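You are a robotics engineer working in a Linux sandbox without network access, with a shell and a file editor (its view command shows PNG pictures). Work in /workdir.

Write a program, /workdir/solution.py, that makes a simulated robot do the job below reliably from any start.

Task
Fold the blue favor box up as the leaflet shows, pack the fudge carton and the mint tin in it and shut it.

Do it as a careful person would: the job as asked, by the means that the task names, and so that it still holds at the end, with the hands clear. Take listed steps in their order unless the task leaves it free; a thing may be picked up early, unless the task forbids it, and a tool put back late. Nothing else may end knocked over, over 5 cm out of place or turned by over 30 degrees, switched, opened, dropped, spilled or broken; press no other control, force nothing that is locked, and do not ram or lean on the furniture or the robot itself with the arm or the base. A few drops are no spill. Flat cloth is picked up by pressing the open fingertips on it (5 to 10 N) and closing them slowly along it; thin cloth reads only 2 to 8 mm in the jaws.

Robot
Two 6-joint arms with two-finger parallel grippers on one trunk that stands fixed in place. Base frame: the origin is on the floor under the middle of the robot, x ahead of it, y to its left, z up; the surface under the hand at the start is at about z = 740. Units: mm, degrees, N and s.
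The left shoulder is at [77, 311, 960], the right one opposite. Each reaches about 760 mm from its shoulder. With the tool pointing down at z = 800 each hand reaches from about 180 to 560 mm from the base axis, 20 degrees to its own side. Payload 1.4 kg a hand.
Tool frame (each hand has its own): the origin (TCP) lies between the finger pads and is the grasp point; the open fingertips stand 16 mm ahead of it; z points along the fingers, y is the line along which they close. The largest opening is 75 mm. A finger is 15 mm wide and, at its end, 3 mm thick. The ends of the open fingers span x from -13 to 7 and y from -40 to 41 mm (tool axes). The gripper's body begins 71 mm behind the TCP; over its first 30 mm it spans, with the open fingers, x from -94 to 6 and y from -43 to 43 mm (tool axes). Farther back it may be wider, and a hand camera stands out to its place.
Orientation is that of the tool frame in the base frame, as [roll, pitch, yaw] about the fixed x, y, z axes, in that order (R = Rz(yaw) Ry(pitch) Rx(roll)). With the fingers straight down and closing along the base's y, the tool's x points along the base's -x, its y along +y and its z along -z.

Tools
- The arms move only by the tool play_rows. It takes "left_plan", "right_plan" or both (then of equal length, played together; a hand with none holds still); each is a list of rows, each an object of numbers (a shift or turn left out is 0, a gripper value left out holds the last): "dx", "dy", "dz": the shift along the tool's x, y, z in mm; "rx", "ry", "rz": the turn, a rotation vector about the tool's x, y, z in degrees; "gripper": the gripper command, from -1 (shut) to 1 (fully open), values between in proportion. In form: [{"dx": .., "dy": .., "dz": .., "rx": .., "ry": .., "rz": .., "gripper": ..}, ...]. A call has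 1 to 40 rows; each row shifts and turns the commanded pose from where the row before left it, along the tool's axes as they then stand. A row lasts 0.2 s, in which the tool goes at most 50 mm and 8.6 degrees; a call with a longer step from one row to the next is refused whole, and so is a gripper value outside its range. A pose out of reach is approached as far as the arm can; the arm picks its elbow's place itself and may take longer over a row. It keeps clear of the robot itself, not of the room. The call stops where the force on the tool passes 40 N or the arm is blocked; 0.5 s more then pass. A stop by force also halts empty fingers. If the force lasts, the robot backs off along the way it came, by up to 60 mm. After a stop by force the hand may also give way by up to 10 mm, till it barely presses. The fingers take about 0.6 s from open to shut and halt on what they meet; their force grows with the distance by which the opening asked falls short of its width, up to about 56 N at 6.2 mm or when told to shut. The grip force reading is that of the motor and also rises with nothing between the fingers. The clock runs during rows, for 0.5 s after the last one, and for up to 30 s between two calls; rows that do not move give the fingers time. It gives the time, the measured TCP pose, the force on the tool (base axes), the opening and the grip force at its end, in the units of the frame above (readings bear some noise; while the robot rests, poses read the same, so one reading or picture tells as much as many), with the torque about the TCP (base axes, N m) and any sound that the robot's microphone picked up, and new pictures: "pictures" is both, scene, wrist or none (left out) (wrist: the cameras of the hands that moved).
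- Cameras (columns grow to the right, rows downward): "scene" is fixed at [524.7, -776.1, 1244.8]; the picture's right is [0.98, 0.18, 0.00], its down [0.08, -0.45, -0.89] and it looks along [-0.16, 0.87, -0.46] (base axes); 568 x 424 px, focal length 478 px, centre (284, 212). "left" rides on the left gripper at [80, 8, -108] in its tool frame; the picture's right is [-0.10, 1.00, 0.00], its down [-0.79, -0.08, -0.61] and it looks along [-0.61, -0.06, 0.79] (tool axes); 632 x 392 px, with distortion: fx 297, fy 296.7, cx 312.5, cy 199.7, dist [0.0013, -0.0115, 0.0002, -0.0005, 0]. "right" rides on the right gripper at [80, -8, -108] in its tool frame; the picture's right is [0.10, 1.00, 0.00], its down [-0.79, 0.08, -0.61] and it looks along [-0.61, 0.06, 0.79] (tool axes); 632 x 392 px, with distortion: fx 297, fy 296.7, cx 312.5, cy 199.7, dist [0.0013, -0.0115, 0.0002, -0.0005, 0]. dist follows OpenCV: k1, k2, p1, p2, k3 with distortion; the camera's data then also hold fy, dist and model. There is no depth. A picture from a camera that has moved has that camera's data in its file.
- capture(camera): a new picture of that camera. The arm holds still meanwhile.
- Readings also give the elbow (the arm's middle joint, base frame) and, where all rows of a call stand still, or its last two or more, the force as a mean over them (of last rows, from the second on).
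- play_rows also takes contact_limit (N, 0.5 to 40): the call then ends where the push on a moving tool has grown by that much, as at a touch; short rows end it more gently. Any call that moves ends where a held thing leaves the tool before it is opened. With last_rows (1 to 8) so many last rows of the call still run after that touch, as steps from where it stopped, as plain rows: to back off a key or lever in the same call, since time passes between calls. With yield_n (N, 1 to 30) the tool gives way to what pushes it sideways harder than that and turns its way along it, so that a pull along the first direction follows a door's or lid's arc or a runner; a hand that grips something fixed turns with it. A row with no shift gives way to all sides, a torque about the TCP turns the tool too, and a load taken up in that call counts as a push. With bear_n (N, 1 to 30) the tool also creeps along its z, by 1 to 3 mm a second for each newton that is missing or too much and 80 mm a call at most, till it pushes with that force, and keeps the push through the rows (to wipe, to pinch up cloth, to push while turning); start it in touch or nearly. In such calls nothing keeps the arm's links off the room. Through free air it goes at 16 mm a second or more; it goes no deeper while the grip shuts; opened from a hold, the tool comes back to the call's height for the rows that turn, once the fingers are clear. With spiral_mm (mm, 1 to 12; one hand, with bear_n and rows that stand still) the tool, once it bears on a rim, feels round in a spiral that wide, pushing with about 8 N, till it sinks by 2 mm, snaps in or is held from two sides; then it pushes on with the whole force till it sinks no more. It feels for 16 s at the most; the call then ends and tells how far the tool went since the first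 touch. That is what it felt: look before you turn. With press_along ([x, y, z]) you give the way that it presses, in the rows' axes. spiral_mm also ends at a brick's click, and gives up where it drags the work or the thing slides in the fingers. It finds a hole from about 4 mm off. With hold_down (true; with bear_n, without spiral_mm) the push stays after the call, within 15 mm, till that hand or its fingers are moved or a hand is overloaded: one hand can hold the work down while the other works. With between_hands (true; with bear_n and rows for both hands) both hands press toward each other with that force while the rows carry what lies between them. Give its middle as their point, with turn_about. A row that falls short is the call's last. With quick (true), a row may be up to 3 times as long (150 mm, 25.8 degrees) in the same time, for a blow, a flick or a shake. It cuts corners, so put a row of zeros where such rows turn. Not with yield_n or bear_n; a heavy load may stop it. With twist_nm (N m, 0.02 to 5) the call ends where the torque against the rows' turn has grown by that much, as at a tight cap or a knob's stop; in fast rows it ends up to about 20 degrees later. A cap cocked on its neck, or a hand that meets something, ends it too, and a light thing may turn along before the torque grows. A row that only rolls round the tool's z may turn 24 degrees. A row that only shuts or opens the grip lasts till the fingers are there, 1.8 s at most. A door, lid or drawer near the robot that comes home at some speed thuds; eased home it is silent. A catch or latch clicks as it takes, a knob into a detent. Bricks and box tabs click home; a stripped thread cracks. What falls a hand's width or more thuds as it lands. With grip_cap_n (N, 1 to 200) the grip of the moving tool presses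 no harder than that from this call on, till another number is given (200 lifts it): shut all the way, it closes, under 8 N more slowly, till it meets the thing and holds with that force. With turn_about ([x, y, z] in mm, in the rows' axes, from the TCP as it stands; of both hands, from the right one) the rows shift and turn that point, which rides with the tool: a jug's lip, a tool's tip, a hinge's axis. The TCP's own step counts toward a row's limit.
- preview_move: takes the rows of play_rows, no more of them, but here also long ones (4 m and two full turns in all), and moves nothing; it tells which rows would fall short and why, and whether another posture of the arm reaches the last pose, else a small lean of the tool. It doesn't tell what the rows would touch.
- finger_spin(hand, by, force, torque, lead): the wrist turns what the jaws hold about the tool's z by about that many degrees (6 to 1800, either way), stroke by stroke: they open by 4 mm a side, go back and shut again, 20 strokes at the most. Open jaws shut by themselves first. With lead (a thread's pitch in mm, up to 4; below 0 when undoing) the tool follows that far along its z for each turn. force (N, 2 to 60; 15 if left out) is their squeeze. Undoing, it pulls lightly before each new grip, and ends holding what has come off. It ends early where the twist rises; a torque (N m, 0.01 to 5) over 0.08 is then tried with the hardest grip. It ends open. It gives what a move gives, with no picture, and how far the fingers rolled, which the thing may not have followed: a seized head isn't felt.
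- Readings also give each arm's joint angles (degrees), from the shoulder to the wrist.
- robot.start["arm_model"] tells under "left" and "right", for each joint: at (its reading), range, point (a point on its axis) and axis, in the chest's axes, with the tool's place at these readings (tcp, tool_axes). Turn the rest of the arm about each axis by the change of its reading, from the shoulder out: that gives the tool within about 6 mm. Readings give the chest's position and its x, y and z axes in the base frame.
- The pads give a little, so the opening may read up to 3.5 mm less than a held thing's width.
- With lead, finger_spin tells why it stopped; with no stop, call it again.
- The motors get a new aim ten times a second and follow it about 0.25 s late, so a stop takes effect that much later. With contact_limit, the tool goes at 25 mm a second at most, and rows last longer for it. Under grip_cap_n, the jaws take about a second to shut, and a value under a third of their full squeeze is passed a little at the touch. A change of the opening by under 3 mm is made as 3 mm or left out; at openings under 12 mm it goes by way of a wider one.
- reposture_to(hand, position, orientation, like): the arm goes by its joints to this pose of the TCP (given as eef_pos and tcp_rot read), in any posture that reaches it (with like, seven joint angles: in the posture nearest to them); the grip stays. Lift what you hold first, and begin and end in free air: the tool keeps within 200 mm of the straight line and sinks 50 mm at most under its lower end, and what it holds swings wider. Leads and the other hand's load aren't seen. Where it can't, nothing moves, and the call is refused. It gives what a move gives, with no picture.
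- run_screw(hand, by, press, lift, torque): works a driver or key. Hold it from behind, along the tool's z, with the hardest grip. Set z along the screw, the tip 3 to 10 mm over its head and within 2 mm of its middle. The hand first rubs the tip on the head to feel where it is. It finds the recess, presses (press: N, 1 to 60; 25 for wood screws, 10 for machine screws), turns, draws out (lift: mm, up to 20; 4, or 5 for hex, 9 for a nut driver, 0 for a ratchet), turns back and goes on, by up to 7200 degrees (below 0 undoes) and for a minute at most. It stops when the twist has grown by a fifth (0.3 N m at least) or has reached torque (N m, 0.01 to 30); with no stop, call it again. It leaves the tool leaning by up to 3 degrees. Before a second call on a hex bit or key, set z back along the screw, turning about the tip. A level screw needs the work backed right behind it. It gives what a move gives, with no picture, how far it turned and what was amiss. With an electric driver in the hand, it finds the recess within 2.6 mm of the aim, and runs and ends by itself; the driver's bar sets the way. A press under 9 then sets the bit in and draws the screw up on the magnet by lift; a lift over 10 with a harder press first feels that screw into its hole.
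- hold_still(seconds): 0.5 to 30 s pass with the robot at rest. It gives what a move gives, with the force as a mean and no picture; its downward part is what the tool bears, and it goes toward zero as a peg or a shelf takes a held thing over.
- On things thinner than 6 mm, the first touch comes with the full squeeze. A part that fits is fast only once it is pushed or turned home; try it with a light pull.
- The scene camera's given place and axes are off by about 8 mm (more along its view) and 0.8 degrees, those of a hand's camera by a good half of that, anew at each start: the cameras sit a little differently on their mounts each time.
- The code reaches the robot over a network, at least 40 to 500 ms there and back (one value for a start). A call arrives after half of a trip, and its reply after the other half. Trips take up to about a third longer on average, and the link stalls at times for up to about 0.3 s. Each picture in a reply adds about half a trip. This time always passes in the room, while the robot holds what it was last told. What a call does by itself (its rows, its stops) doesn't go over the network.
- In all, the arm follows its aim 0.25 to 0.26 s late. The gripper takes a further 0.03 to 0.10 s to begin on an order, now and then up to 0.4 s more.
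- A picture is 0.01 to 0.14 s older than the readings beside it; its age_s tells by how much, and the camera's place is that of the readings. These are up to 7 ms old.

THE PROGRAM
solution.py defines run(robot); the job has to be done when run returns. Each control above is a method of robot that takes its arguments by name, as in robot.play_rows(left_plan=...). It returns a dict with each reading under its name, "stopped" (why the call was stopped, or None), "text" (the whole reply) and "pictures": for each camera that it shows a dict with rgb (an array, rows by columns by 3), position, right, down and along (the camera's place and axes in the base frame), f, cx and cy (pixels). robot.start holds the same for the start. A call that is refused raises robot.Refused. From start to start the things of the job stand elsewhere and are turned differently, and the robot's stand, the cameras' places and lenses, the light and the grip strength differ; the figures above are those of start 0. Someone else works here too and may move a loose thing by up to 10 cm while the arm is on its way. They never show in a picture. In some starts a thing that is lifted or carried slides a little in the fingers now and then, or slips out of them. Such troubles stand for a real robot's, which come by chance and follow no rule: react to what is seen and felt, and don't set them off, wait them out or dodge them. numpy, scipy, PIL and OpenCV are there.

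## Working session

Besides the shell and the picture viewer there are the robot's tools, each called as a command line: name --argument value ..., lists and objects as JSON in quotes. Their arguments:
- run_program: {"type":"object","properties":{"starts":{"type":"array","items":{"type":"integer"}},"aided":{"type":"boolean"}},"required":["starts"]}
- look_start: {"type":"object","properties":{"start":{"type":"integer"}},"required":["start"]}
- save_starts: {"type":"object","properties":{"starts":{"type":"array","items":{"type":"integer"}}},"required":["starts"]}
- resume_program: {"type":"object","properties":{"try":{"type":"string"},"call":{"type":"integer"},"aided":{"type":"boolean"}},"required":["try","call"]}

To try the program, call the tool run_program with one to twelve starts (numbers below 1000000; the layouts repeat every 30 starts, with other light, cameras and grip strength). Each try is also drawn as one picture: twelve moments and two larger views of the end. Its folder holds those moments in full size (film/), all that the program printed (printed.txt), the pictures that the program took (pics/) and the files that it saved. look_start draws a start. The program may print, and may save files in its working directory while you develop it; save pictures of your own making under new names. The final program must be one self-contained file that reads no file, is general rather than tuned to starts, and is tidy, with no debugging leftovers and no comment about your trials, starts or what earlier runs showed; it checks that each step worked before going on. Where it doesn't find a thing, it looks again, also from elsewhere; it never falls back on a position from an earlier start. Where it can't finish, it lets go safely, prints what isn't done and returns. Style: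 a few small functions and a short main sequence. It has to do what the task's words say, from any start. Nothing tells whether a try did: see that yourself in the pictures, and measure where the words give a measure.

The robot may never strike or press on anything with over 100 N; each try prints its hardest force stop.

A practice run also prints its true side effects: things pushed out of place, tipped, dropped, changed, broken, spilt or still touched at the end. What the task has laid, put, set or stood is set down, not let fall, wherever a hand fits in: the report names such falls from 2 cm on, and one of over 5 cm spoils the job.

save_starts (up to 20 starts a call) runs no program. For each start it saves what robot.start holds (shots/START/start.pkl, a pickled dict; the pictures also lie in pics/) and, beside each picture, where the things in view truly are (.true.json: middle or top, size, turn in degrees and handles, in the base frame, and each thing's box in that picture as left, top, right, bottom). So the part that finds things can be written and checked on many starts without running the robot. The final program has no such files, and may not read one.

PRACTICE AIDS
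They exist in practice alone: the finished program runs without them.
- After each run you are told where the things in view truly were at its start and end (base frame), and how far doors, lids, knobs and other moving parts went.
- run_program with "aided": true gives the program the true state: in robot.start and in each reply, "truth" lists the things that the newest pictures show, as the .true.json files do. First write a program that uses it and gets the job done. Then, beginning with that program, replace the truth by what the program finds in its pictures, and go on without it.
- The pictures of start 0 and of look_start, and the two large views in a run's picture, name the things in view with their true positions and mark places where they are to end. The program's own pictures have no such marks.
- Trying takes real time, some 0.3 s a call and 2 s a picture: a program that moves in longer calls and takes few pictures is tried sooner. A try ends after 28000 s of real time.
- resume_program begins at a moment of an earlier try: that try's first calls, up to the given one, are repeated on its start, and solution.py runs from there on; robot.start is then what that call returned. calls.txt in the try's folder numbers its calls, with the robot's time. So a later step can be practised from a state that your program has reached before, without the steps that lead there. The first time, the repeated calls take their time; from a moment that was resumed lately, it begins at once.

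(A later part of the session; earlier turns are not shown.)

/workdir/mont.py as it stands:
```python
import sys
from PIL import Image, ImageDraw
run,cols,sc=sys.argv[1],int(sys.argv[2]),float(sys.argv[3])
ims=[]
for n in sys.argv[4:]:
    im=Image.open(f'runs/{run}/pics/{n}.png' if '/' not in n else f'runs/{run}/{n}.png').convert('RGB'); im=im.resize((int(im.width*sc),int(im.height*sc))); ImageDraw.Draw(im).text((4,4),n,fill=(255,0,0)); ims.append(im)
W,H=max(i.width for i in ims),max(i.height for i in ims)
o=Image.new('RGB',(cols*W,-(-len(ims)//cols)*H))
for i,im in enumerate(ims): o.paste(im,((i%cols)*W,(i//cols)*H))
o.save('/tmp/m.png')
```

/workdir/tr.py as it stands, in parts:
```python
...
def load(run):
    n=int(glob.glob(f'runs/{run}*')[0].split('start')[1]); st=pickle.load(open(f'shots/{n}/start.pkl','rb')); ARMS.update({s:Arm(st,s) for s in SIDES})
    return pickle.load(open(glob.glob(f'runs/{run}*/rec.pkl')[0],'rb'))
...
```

View /tmp/e1.png

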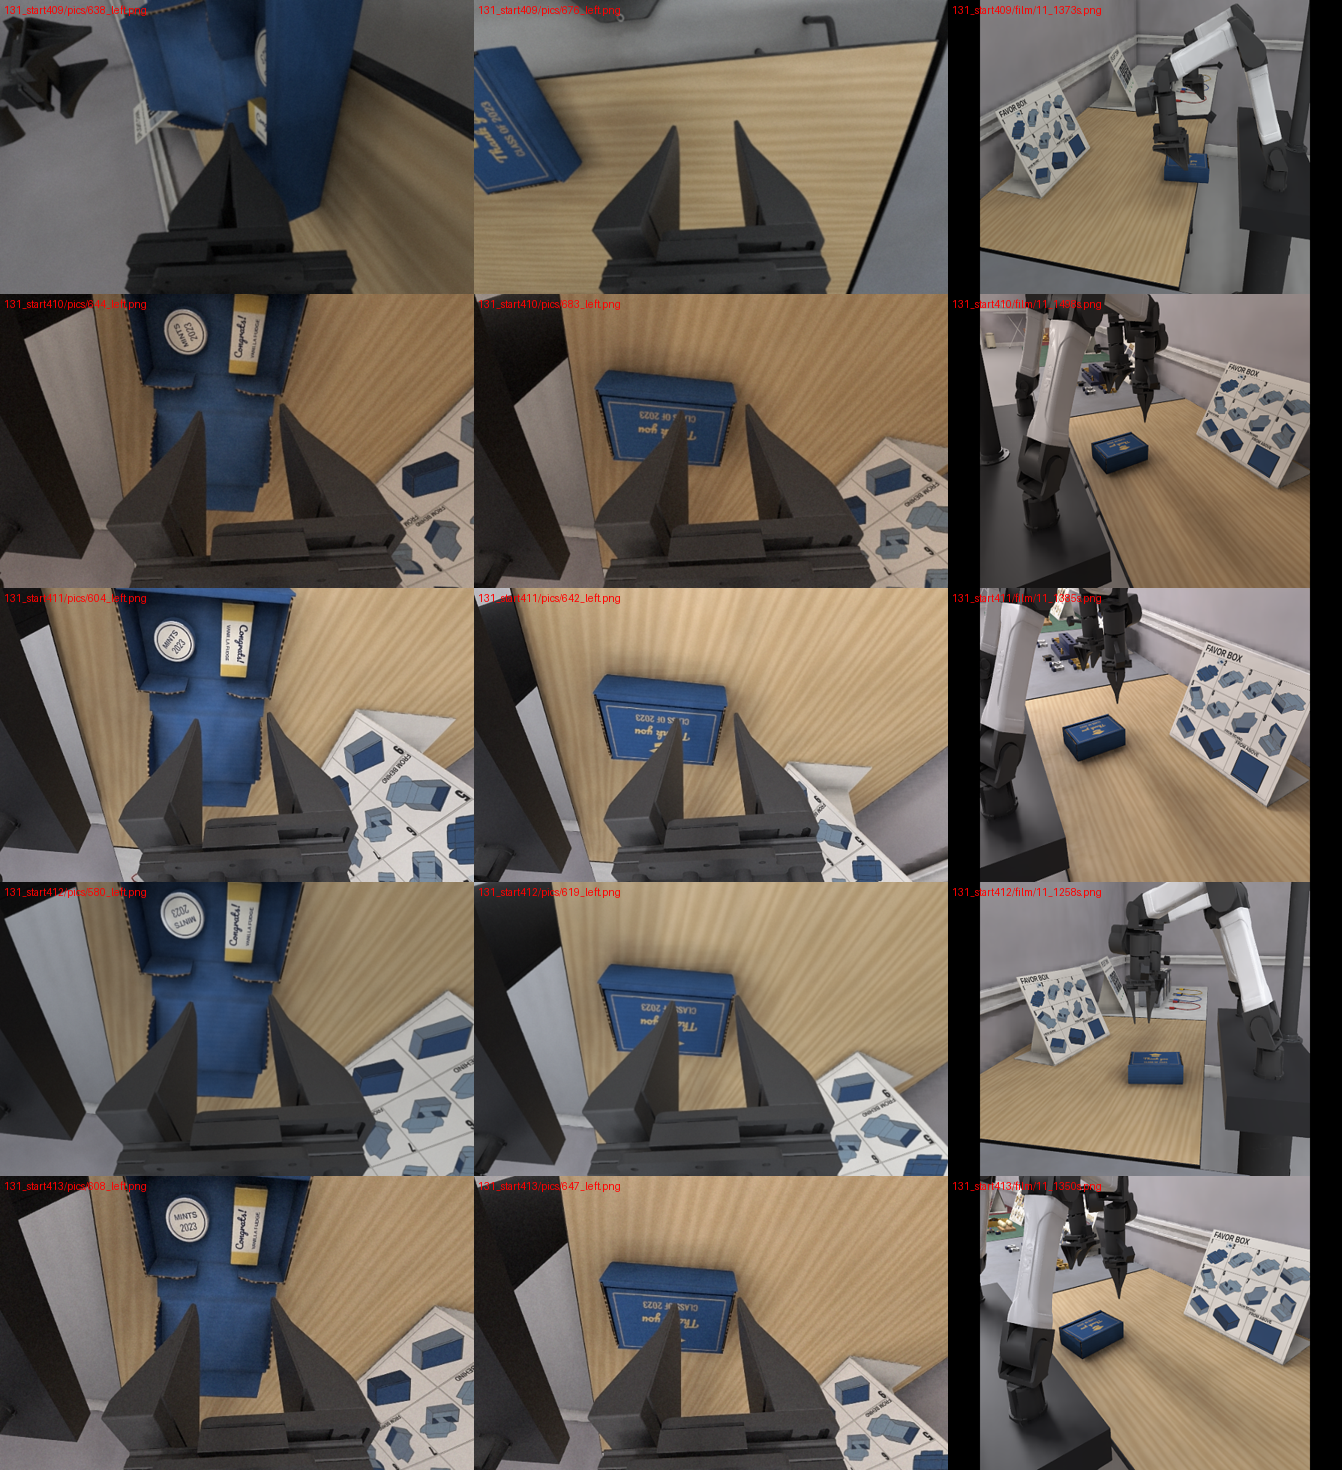

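View /tmp/e2.png

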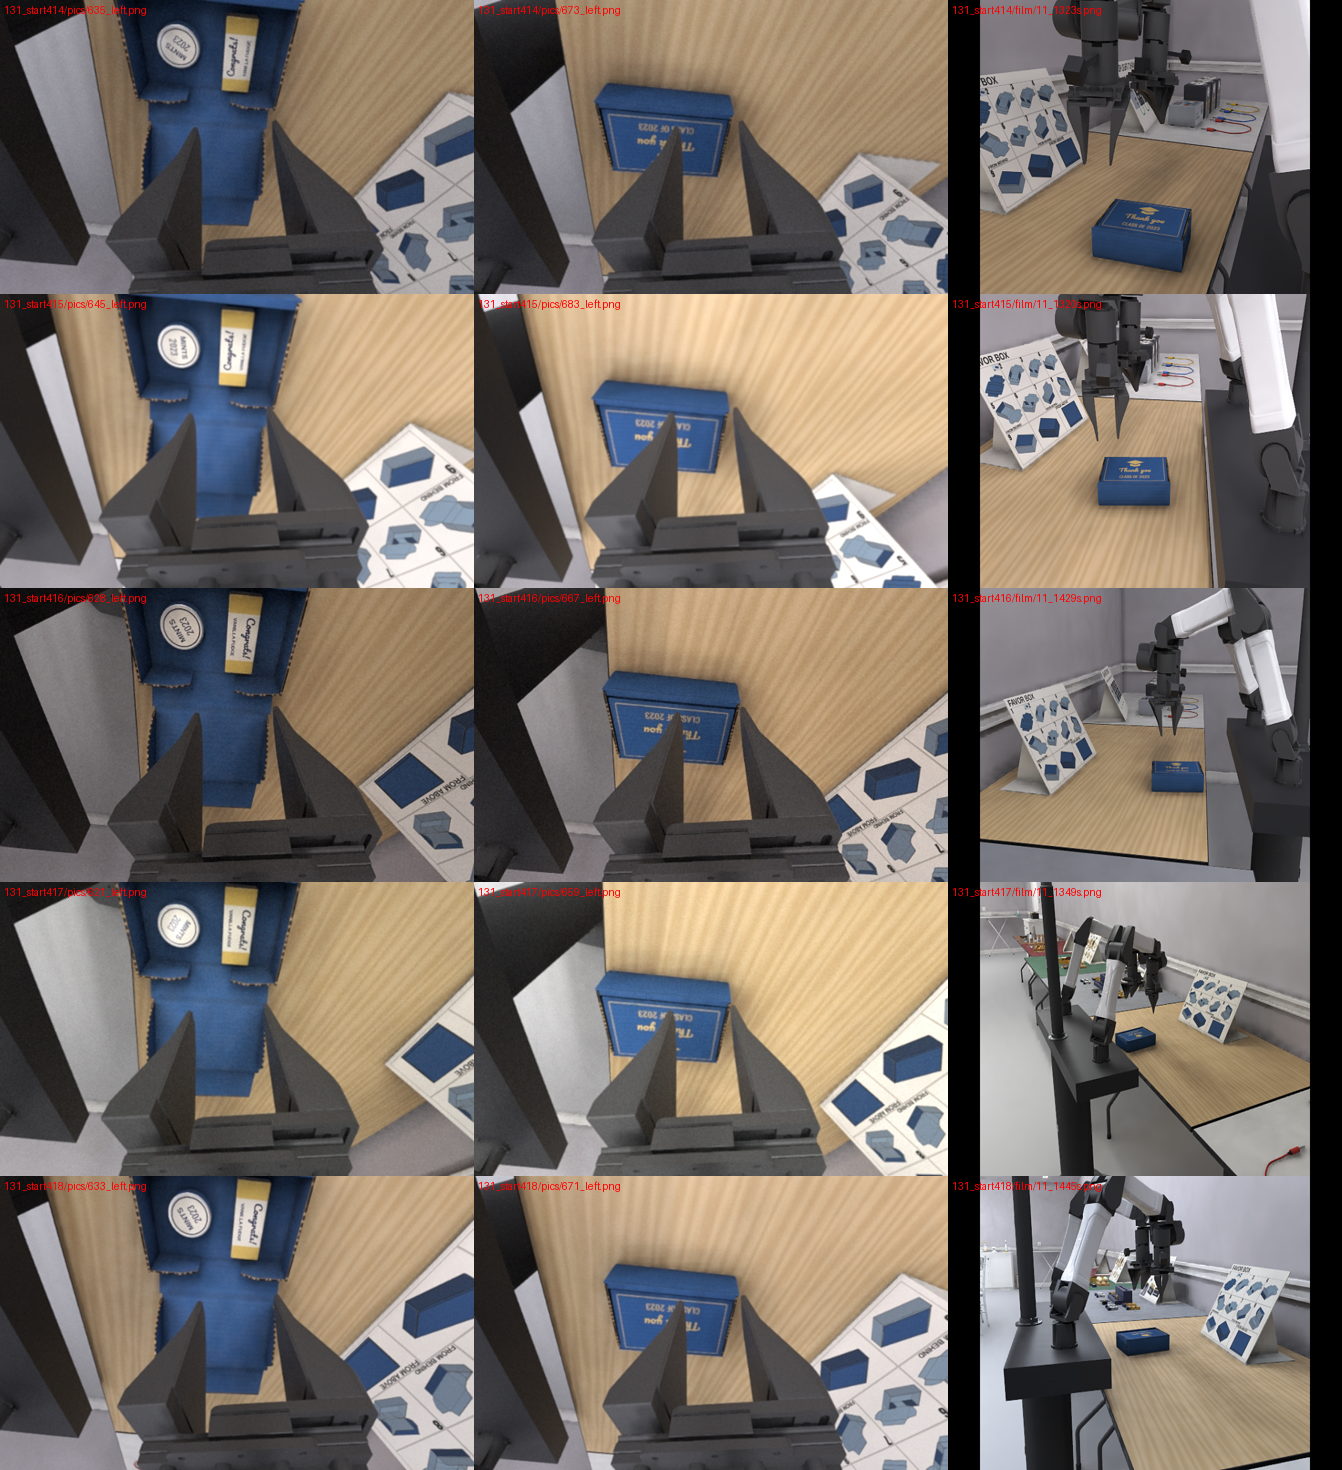

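```bash
cd /workdir; python3 mont.py 131_start409 2 1.0 film/08_819s film/09_961s film/10_1185s film/11_1373s 676_right 678_left; ls runs/131_start409/pics | grep png | tail -6
```

```text
636_right.png
638_left.png
674_left.png
674_right.png
676_left.png
676_right.png
  File "/workdir/mont.py", line 6, in <module>
    im=Image.open(f'runs/{run}/pics/{n}.png' if '/' not in n else f'runs/{run}/{n}.png').convert('RGB'); im=im.resize((int(im.width*sc),int(im.height*sc))); ImageDraw.Draw(im).text((4,4),n,fill=(255,0,0)); ims.append(im)
       ~~~~~~~~~~^^^^^^^^^^^^^^^^^^^^^^^^^^^^^^^^^^^^^^^^^^^^^^^^^^^^^^^^^^^^^^^^^^^^^^^
    fp = builtins.open(filename, "rb")
FileNotFoundError: [Errno 2] No such file or directory: 'runs/131_start409/pics/678_left.png'
```

View /tmp/m.png

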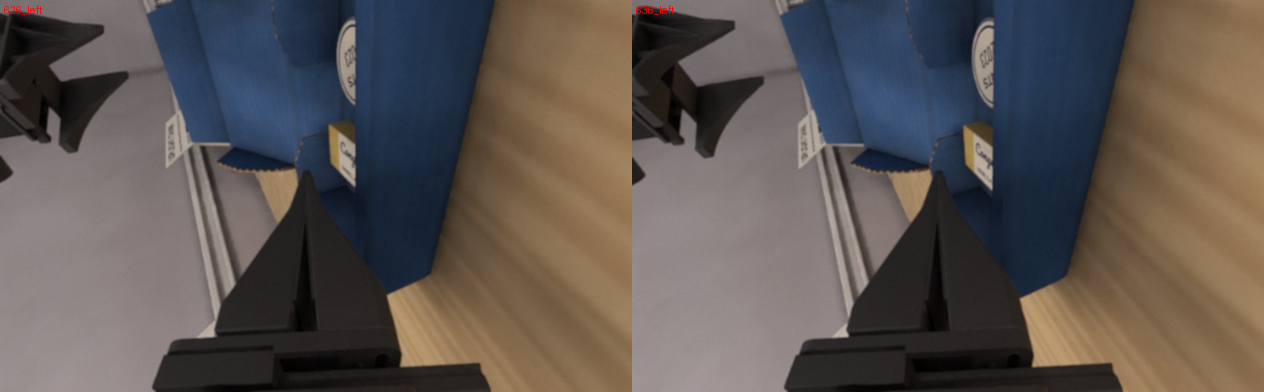

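```bash
cd /workdir; python3 mont.py 131_start409 3 0.9 film/06_472s film/07_657s film/08_819s film/10_1185s film/11_1373s 674_left && echo ok
```

```text
ok
```

View /tmp/m.png

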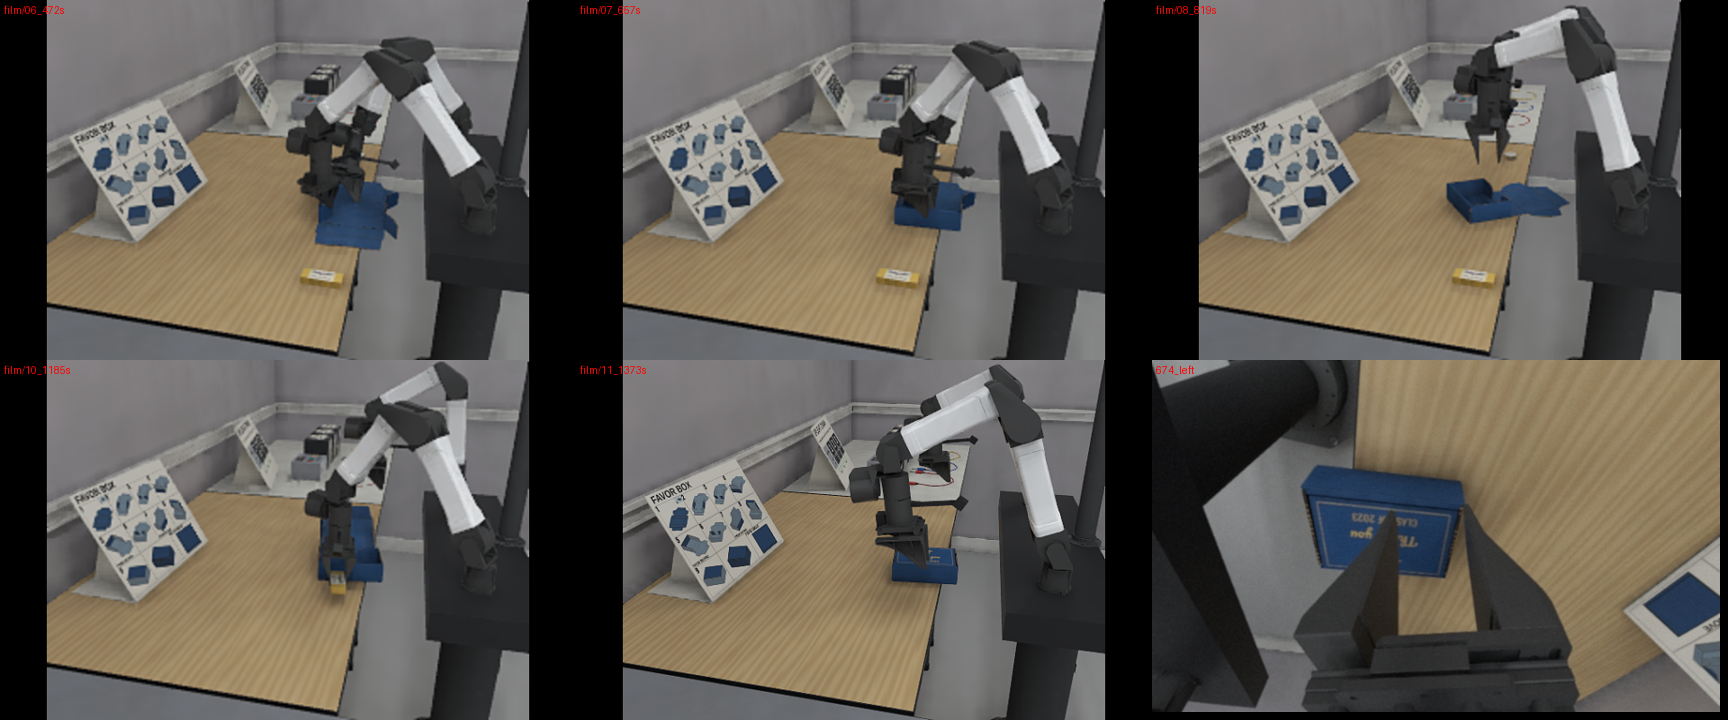

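```bash
cd /workdir; ls shots | tr '\n' ' '; ls shots/19 shots/19/pics; cat shots/19/pics/000_scene.true.json | head -c 1500; cat dev.py | head -120
```

```text
0 1 10 11 12 13 14 15 16 17 18 19 2 20 21 22 23 24 25 26 27 28 29 3 4 5 6 7 8 9 shots/19:
pics
start.pkl

shots/19/pics:
000_left.json
000_left.png
000_left.true.json
000_right.json
000_right.png
000_right.true.json
000_scene.json
000_scene.png
000_scene.true.json
{"time_s": 0.0, "things": [{"name": "blue favor box", "centre": [423.0, 166.0, 741.0], "size": [173.0, 123.0, 3.0], "yaw": -88.0, "tilt": 0, "foot_top_z": [740.0, 743.0], "box": [250, 253, 372, 326]}, {"name": "fudge carton", "centre": [405.0, 365.0, 749.0], "size": [90.0, 36.0, 18.0], "yaw": -106.0, "tilt": 0, "foot_top_z": [740.0, 758.0], "box": [210, 327, 283, 379]}, {"name": "blue favor box inside", "top": [425.0, 167.0, 743.0], "size": [146.0, 86.0], "yaw": -88.0}, {"name": "mint tin", "centre": [509.0, -180.0, 749.0], "size": [50.0, 50.0, 18.0], "yaw": -142.0, "tilt": 0, "foot_top_z": [740.0, 758.0], "box": [351, 193, 375, 209]}, {"name": "blue favor box left side", "centre": [420.0, 279.0, 741.0], "moves": "turns", "axis": [1.0, 0.03, 0.0], "pivot": [420.0, 253.0, 741.0], "now": -0.0, "shut_open": [90.0, 0.0], "box": [231, 299, 321, 345]}, {"name": "blue favor box left front ear", "centre": [332.0, 276.0, 741.0], "handles": [[310.0, 265.0, 741.0]], "moves": "turns", "axis": [-0.03, 1.0, 0.0], "pivot": [361.0, 277.0, 741.0], "now": -0.0, "shut_open": [90.0, 0.0], "box": [303, 325, 359, 356]}, {"name": "blue favor box left back ear", "centre": [506.0, 281.0, 741.0], "handles": [[529.0, 272.0, 741.0]], "moves": "turns", "axis": [0.03, -1.0, 0.0], "pivot": [478.0, 281.0, 741.0], "now": 0.0, "shut_open": [90.0, 0.0], "box": [205, 288, 250, 315]}, {"name":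 "blue favor box front wall", "centre": [336.0, 164.0, 741.0], "moves": "turns", "axis": [-0.03, 1.0, 0.0], "pivot": [362

# ======== dev hooks
import pickle, base64, sys, time, traceback
np.set_printoptions(precision=0, suppress=True, linewidth=200)
def log(*a): open('log.txt','a').write(' '.join(map(str,a))+'\n')
TRUTH={}; CALLS=[0]; REC=[]; NOW=[0]; PICS=[0]; STEP=[0]; VERB=0; STOP=None; RESUME=None; KEEP=0; TRIES=9
def short(n): return ''.join(w[0] for w in n.split()) if ' ' in n else n
def caller():
    fr=sys._getframe(2)
    while fr.f_code.co_name in('move','travel','hover','grip','withdraw','play','learn','wait','survey','_move','<listcomp>'): fr=fr.f_back
    return fr
_take=Rig.take
def take(self,reply):
    for a in self.arms: a.F=np.array(reply[a.side+'_ft_force'])
    CALLS[0]+=1; NOW[0]=reply['time']; PICS[0]+=bool(reply.get('pictures'))
    TRUTH.update({t['name'].replace('blue favor box','').strip() or 'box':t for t in reply.get('truth',[])})
    for k in reply['text'].splitlines():
        if 'heard' in k or 'out of reach' in k: log('   !',k[:150] if 'heard' in k else (k[:400],[(a.side,reply[a.side+'_joint angles'],a.command.round(1).tolist()) for a in self.arms]).__repr__().replace('),','),\n'))
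    if reply['stopped']: log('   ! stop',reply['stopped'][:200])
    return _take(self,reply)
Rig.take=take
def truepose():
    b=TRUTH.get('box'); return b and np.array([*b['centre'][:2],b['yaw']-90])
_learn=Rig.learn
def learn(self,views,moved,folded=(),least=.55):
    if KEEP: REC.append(dict(views=[(v.lens,v.arm.side,v.joints,v.mount) for v in views],moved=moved,folded=list(folded),state=self.sight.state.copy(),cov=self.sight.covariance.copy(),truth=dict(TRUTH),call=CALLS[0]))
    t0=time.process_time(); ok=_learn(self,views,moved,folded,least); s=self.sight; t=truepose(); txt=''
    if t is not None:
        d=s.state[:3]-t; d[2]=wrap(d[2]); txt=f'err {d} '
        txt+=' '.join(f'{short(n)}={s[n]:.0f}/{TRUTH[n]["now"]:.0f}' for n in NAMES if n in TRUTH and 'now' in TRUTH[n] and (n in folded or abs(s[n]-TRUTH[n]['now'])>4))
    else: txt=' '.join(f'{short(n)}={s[n]:.0f}' for n in folded)
    if VERB or not ok or folded or s.match<.62: log(f'  #{CALLS[0]} {caller().f_code.co_name}',"".join(v.arm.side[0] for v in views),'ok' if ok else 'FAIL',f'{s.match:.2f}',s.state[:3],txt,f'{time.process_time()-t0:.0f}s')
    return ok
Rig.learn=learn
_mv=Rig.move
def _move(self,paths,*a,**k):
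    _mv(self,paths,*a,**k)
    if VERB>1:
        fr=caller(); f=fr.f_locals.get('frame'); name=fr.f_code.co_name
        if VERB>2 or name in WATCH:
            log(f'    {CALLS[0]} {name}:{fr.f_lineno-fr.f_code.co_firstlineno}',*[f'{a.side[0]}{f.where(a) if f else a.pose()[0]} d{(a.pose()[0]-a.goal.point)@(f.place()[1] if f else np.eye(3))} w{a.width:.0f} F{a.F@(f.place()[1] if f else np.eye(3))}' for a in paths],
                *[f'{short(n)}={TRUTH[n]["now"]:.0f}' for n in SHOW if n in TRUTH and changed(n)],boxmove(f))
Rig.move=_move
BOX=[None]
def boxmove(f):
    t=truepose()
    if t is None or f is None: return ''
    t=np.r_[t,TRUTH['box']['centre'][2]]
    if BOX[0] is None: BOX[0]=t
    d=t-BOX[0]; d[2]=wrap(d[2])
    if np.abs(d).max()<1: return ''
    BOX[0]=t; return f'BOX{np.r_[np.r_[d[:2],d[3]]@f.place()[1],d[2]]}'
WATCH=(); SHOW=NAMES[1:]; LAST={}
def changed(n):
    v=TRUTH[n].get('now',0)
    if abs(v-LAST.get(n,0))<1.5: return False
    LAST[n]=v; return True
_attempt=attempt
class Done(BaseException): pass
def attempt(rig,what,step,tries=9):
    STEP[0]+=1
    if RESUME and STEP[0]<RESUME[0]: return True
    pickle.dump((STEP[0],CALLS[0],[a.__dict__ for a in rig.arms],rig.sight.state,rig.sight.covariance,TRUTH),open(f'mark_{STEP[0]}.pkl','wb'))
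    if STOP and STEP[0]>STOP: raise Done
    log(f'== {STEP[0]} {what} call {CALLS[0]} t {NOW[0]:.0f}')
    return _attempt(rig,what,step,min(tries,TRIES))
_recover=Rig.recover
def recover(self):
    e=sys.exc_info(); log(f'  TROUBLE #{CALLS[0]}',e[1],[f'{t.name}:{t.lineno}' for t in traceback.extract_tb(e[2])[1:]] if e[2] else 'gave up'); _recover(self)
Rig.recover=recover
_init=Rig.__init__
def init(self,robot):
    if not RESUME: return _init(self,robot)
    self.robot,self.sight,self.clicks,self.extra,self.places=robot,Sight(),0,Counter(),{}
    self.left,self.right=self.arms=[Arm.__new__(Arm),Arm.__new__(Arm)]
    for a,d in zip(self.arms,RESUME[2]): a.__dict__=d
    for a in self.arms: a.__dict__.setdefault('gains',np.array(GAINS[a.side]))
    self.sight.found=True; CALLS[0]=RESUME[1]; self.sight.state,self.sight.covariance=RESUME[3:5]; TRUTH.update(RESUME[5])
    if REPOSE is not None:
        for a in self.arms: a.read(robot.start); a.restart(); a.sent=a.reading
        for a in self.arms:
            p,ax=a.reading; self.take(robot.reposture_to(hand=a.side,position=p.tolist(),orientation=Rotation.from_matrix(ax).as_euler('xyz',degrees=True).tolist(),like=np.insert(a.joints,2,0).tolist())); a.restart(); a.sent=p,ax
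        for k,v in REPOSE.items():
            if k=='pose': self.sight.state[:3]=v
            else: self.sight[k]=v
REPOSE=None
Rig.__init__=init
Way.__reduce__=lambda s:(tuple,(tuple(s),))
_run=run
def run(robot):
    if RESUME:
        for d in RESUME[2]: d['goal']=Way(*d['goal'])
    try: _run(robot)
    except Done: pass
    finally:
        log('END call',CALLS[0],'t',NOW[0],'pics',PICS[0])
        if KEEP: pickle.dump(REC,open('rec.pkl','wb'))
SKIP=0
_over=overbend
def overbend(rig,frame,width,*a):
    global SKIP
    if not SKIP: return _over(rig,frame,width,*a)
    SKIP-=1; rig.wait(3); rig.move({rig_w:[frame([0,-50,25],lean(10)),frame([0,-width,90],lean(20))] for rig_w in [frame.worker]})

GOFF=0
_grasp=grasp_at
def grasp_at(arm,name,place):
    w=_grasp(arm,name,place); return w._replace(point=w.point+GOFF*w.axes[:,0])
_find=View.find
def find(self,name,height=TABLE+19):
    r=_find(self,name,height); t=TRUTH.get(name)
    if t and (r[0] or height!=TABLE+19): log(f'  #{CALLS[0]} find',name,self.arm.side[0],r[0],np.array(r[1:]),'err',np.array(r[1:3])-t['centre'][:2],f'z {height-t["centre"][2]-9:.0f}','off',(np.r_[r[1:3],0]-(self.tcp+self.tool@TIP)*[1,1,0])@self.tool[:,:2] if height!=TABLE+19 else '')
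    return r
View.find=find
```

```bash
cd /workdir; cat > edge0.py <<'EOF'
import pickle, numpy as np, cv2, json
from PIL import Image, ImageDraw
xs=np.arange(100,800,4.); ys=np.arange(-700,700,4.)
G=np.stack(np.meshgrid(xs,ys,[740.]),-1)[:,:,0]
o=Image.new('RGB',(10*180,3*355))
for s in range(30):
    st=pickle.load(open(f'shots/{s}/start.pkl','rb')); p=st['pictures']['scene']
    A=np.array([p[k] for k in('right','down','along')]).T
    l=(G-p['position'])@A; u=p['f']*l[...,0]/np.maximum(l[...,2],1)+p['cx']; v=p['f']*l[...,1]/np.maximum(l[...,2],1)+p['cy']
    im=cv2.remap(np.array(p['rgb']),np.float32(u),np.float32(v),cv2.INTER_LINEAR)
    I=Image.fromarray(im); d=ImageDraw.Draw(I)
    for x,c in((200,(0,255,0)),(300,(255,0,0))):
        for y in range(0,350,8): d.point(((x-100)/4,y),fill=c)
    d.text((3,3),str(s),fill=(255,255,0))
    o.paste(I,((s%10)*180,(s//10)*355))
o.save('/tmp/m.png')
EOF
python3 edge0.py
```

```text
(no output)
```

View /tmp/m.png

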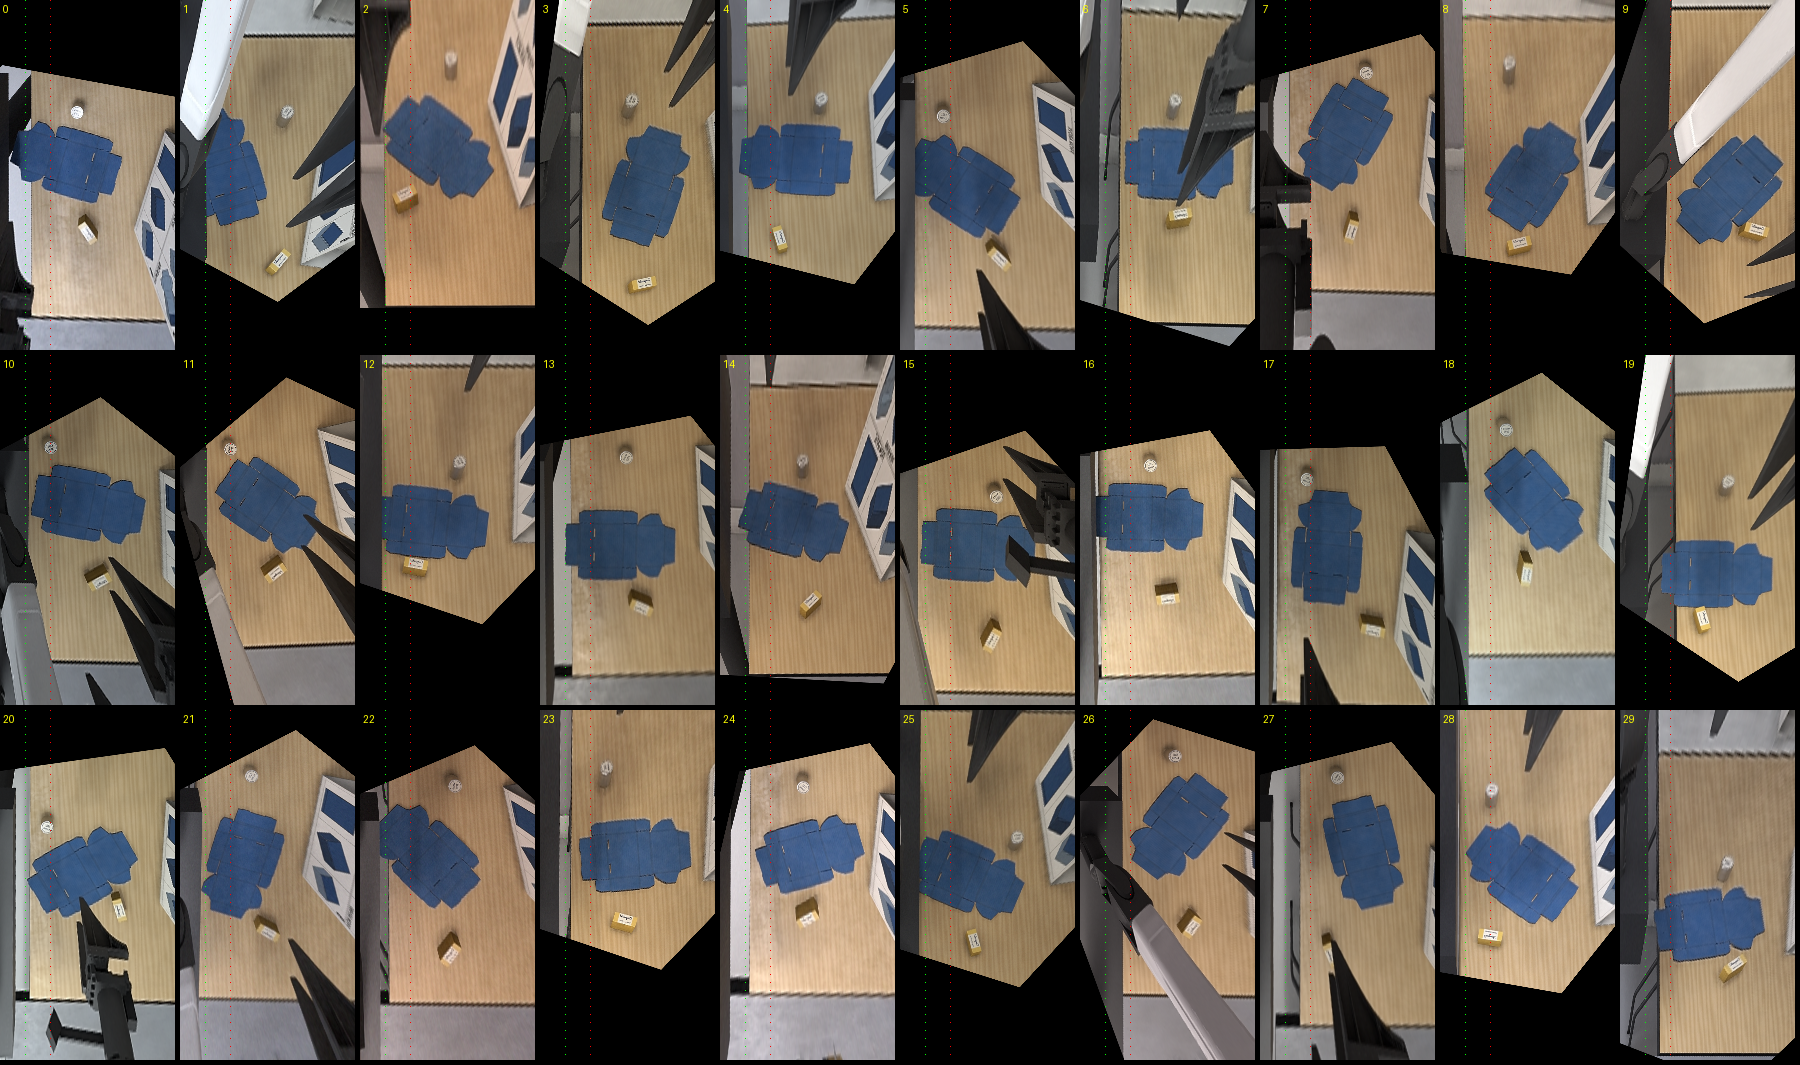

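```bash
cd /workdir; for s in 417 418; do ls runs/131_start$s/pics | grep png | head -40 | tr '\n' ' '; echo; grep -n -v "play_rows$" runs/131_start$s/calls.txt | head -8; done; for s in 410 416 414; do grep -n "reposture" runs/131_start$s/calls.txt; ls runs/131_start$s/pics | grep png | tail -62 | tr '\n' ' '; echo; done
```

```text
000_left.png 000_right.png 000_scene.png 005_left.png 005_right.png 007_left.png 007_right.png 010_left.png 010_right.png 012_left.png 012_right.png 016_left.png 016_right.png 018_left.png 018_right.png 021_left.png 021_right.png 024_left.png 024_right.png 028_left.png 044_left.png 044_right.png 046_left.png 046_right.png 049_left.png 049_right.png 053_left.png 062_left.png 071_left.png 071_right.png 073_left.png 073_right.png 076_left.png 076_right.png 079_left.png 079_right.png 081_left.png 081_right.png 085_right.png 091_left.png 
30:30 59.6 s reposture_to
31:31 60.5 s reposture_to
101:101 224.0 s hold_still
123:123 264.4 s hold_still
141:141 306.6 s hold_still
164:164 348.0 s hold_still
205:205 455.5 s hold_still
225:225 514.2 s hold_still
000_left.png 000_right.png 000_scene.png 005_left.png 005_right.png 007_left.png 007_right.png 010_left.png 010_right.png 013_left.png 013_right.png 016_left.png 016_right.png 018_left.png 018_right.png 021_left.png 021_right.png 025_left.png 041_left.png 041_right.png 043_left.png 043_right.png 046_left.png 046_right.png 050_left.png 059_left.png 068_left.png 068_right.png 071_left.png 071_right.png 073_left.png 073_right.png 076_left.png 076_right.png 079_left.png 079_right.png 082_right.png 091_right.png 100_left.png 100_right.png 
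28:28 60.3 s reposture_to
29:29 61.4 s reposture_to
99:99 212.4 s hold_still
120:120 255.0 s hold_still
142:142 308.9 s reposture_to
143:143 309.9 s reposture_to
157:157 341.6 s hold_still
180:180 387.2 s hold_still
516:516 1272.2 s reposture_to
517:517 1273.3 s reposture_to
493_left.png 493_right.png 497_left.png 506_left.png 506_right.png 508_left.png 508_right.png 512_right.png 522_right.png 536_left.png 536_right.png 538_left.png 538_right.png 540_left.png 540_right.png 544_right.png 558_left.png 558_right.png 560_left.png 560_right.png 562_left.png 562_right.png 564_left.png 564_right.png 567_left.png 580_left.png 580_right.png 582_left.png 582_right.png 584_left.png 584_right.png 586_left.png 586_right.png 588_left.png 588_right.png 590_left.png 590_right.png 592_left.png 592_right.png 595_left.png 604_left.png 612_left.png 612_right.png 614_left.png 614_right.png 616_left.png 616_right.png 618_left.png 618_right.png 620_left.png 620_right.png 623_right.png 633_right.png 640_left.png 640_right.png 642_left.png 642_right.png 644_left.png 644_right.png 647_left.png 683_left.png 683_right.png 
489:489 1183.6 s reposture_to
490:490 1184.6 s reposture_to
511:511 1224.4 s reposture_to
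512:512 1225.4 s reposture_to
455_left.png 465_left.png 465_right.png 468_left.png 477_left.png 477_right.png 479_left.png 479_right.png 483_right.png 495_right.png 509_left.png 509_right.png 512_left.png 512_right.png 514_left.png 514_right.png 518_right.png 532_left.png 532_right.png 534_left.png 534_right.png 536_left.png 536_right.png 538_left.png 538_right.png 541_left.png 549_left.png 549_right.png 551_left.png 551_right.png 553_left.png 553_right.png 556_left.png 572_left.png 572_right.png 574_left.png 574_right.png 576_left.png 576_right.png 579_left.png 588_left.png 595_left.png 595_right.png 597_left.png 597_right.png 599_left.png 599_right.png 601_left.png 601_right.png 604_left.png 604_right.png 607_right.png 617_right.png 624_left.png 624_right.png 626_left.png 626_right.png 628_left.png 628_right.png 630_left.png 667_left.png 667_right.png 
483:483 1059.5 s reposture_to
484:484 1060.3 s reposture_to
462_left.png 462_right.png 464_left.png 464_right.png 467_left.png 477_left.png 477_right.png 480_left.png 489_left.png 489_right.png 491_left.png 491_right.png 496_right.png 506_right.png 521_left.png 521_right.png 523_left.png 523_right.png 525_left.png 525_right.png 529_right.png 542_left.png 542_right.png 545_left.png 555_left.png 555_right.png 557_left.png 557_right.png 561_right.png 574_left.png 574_right.png 577_left.png 577_right.png 579_left.png 579_right.png 581_left.png 581_right.png 584_left.png 593_left.png 600_left.png 600_right.png 602_left.png 602_right.png 604_left.png 604_right.png 606_left.png 606_right.png 608_left.png 608_right.png 610_left.png 610_right.png 614_right.png 624_right.png 631_left.png 631_right.png 633_left.png 633_right.png 635_left.png 635_right.png 637_left.png 673_left.png 673_right.png 
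```

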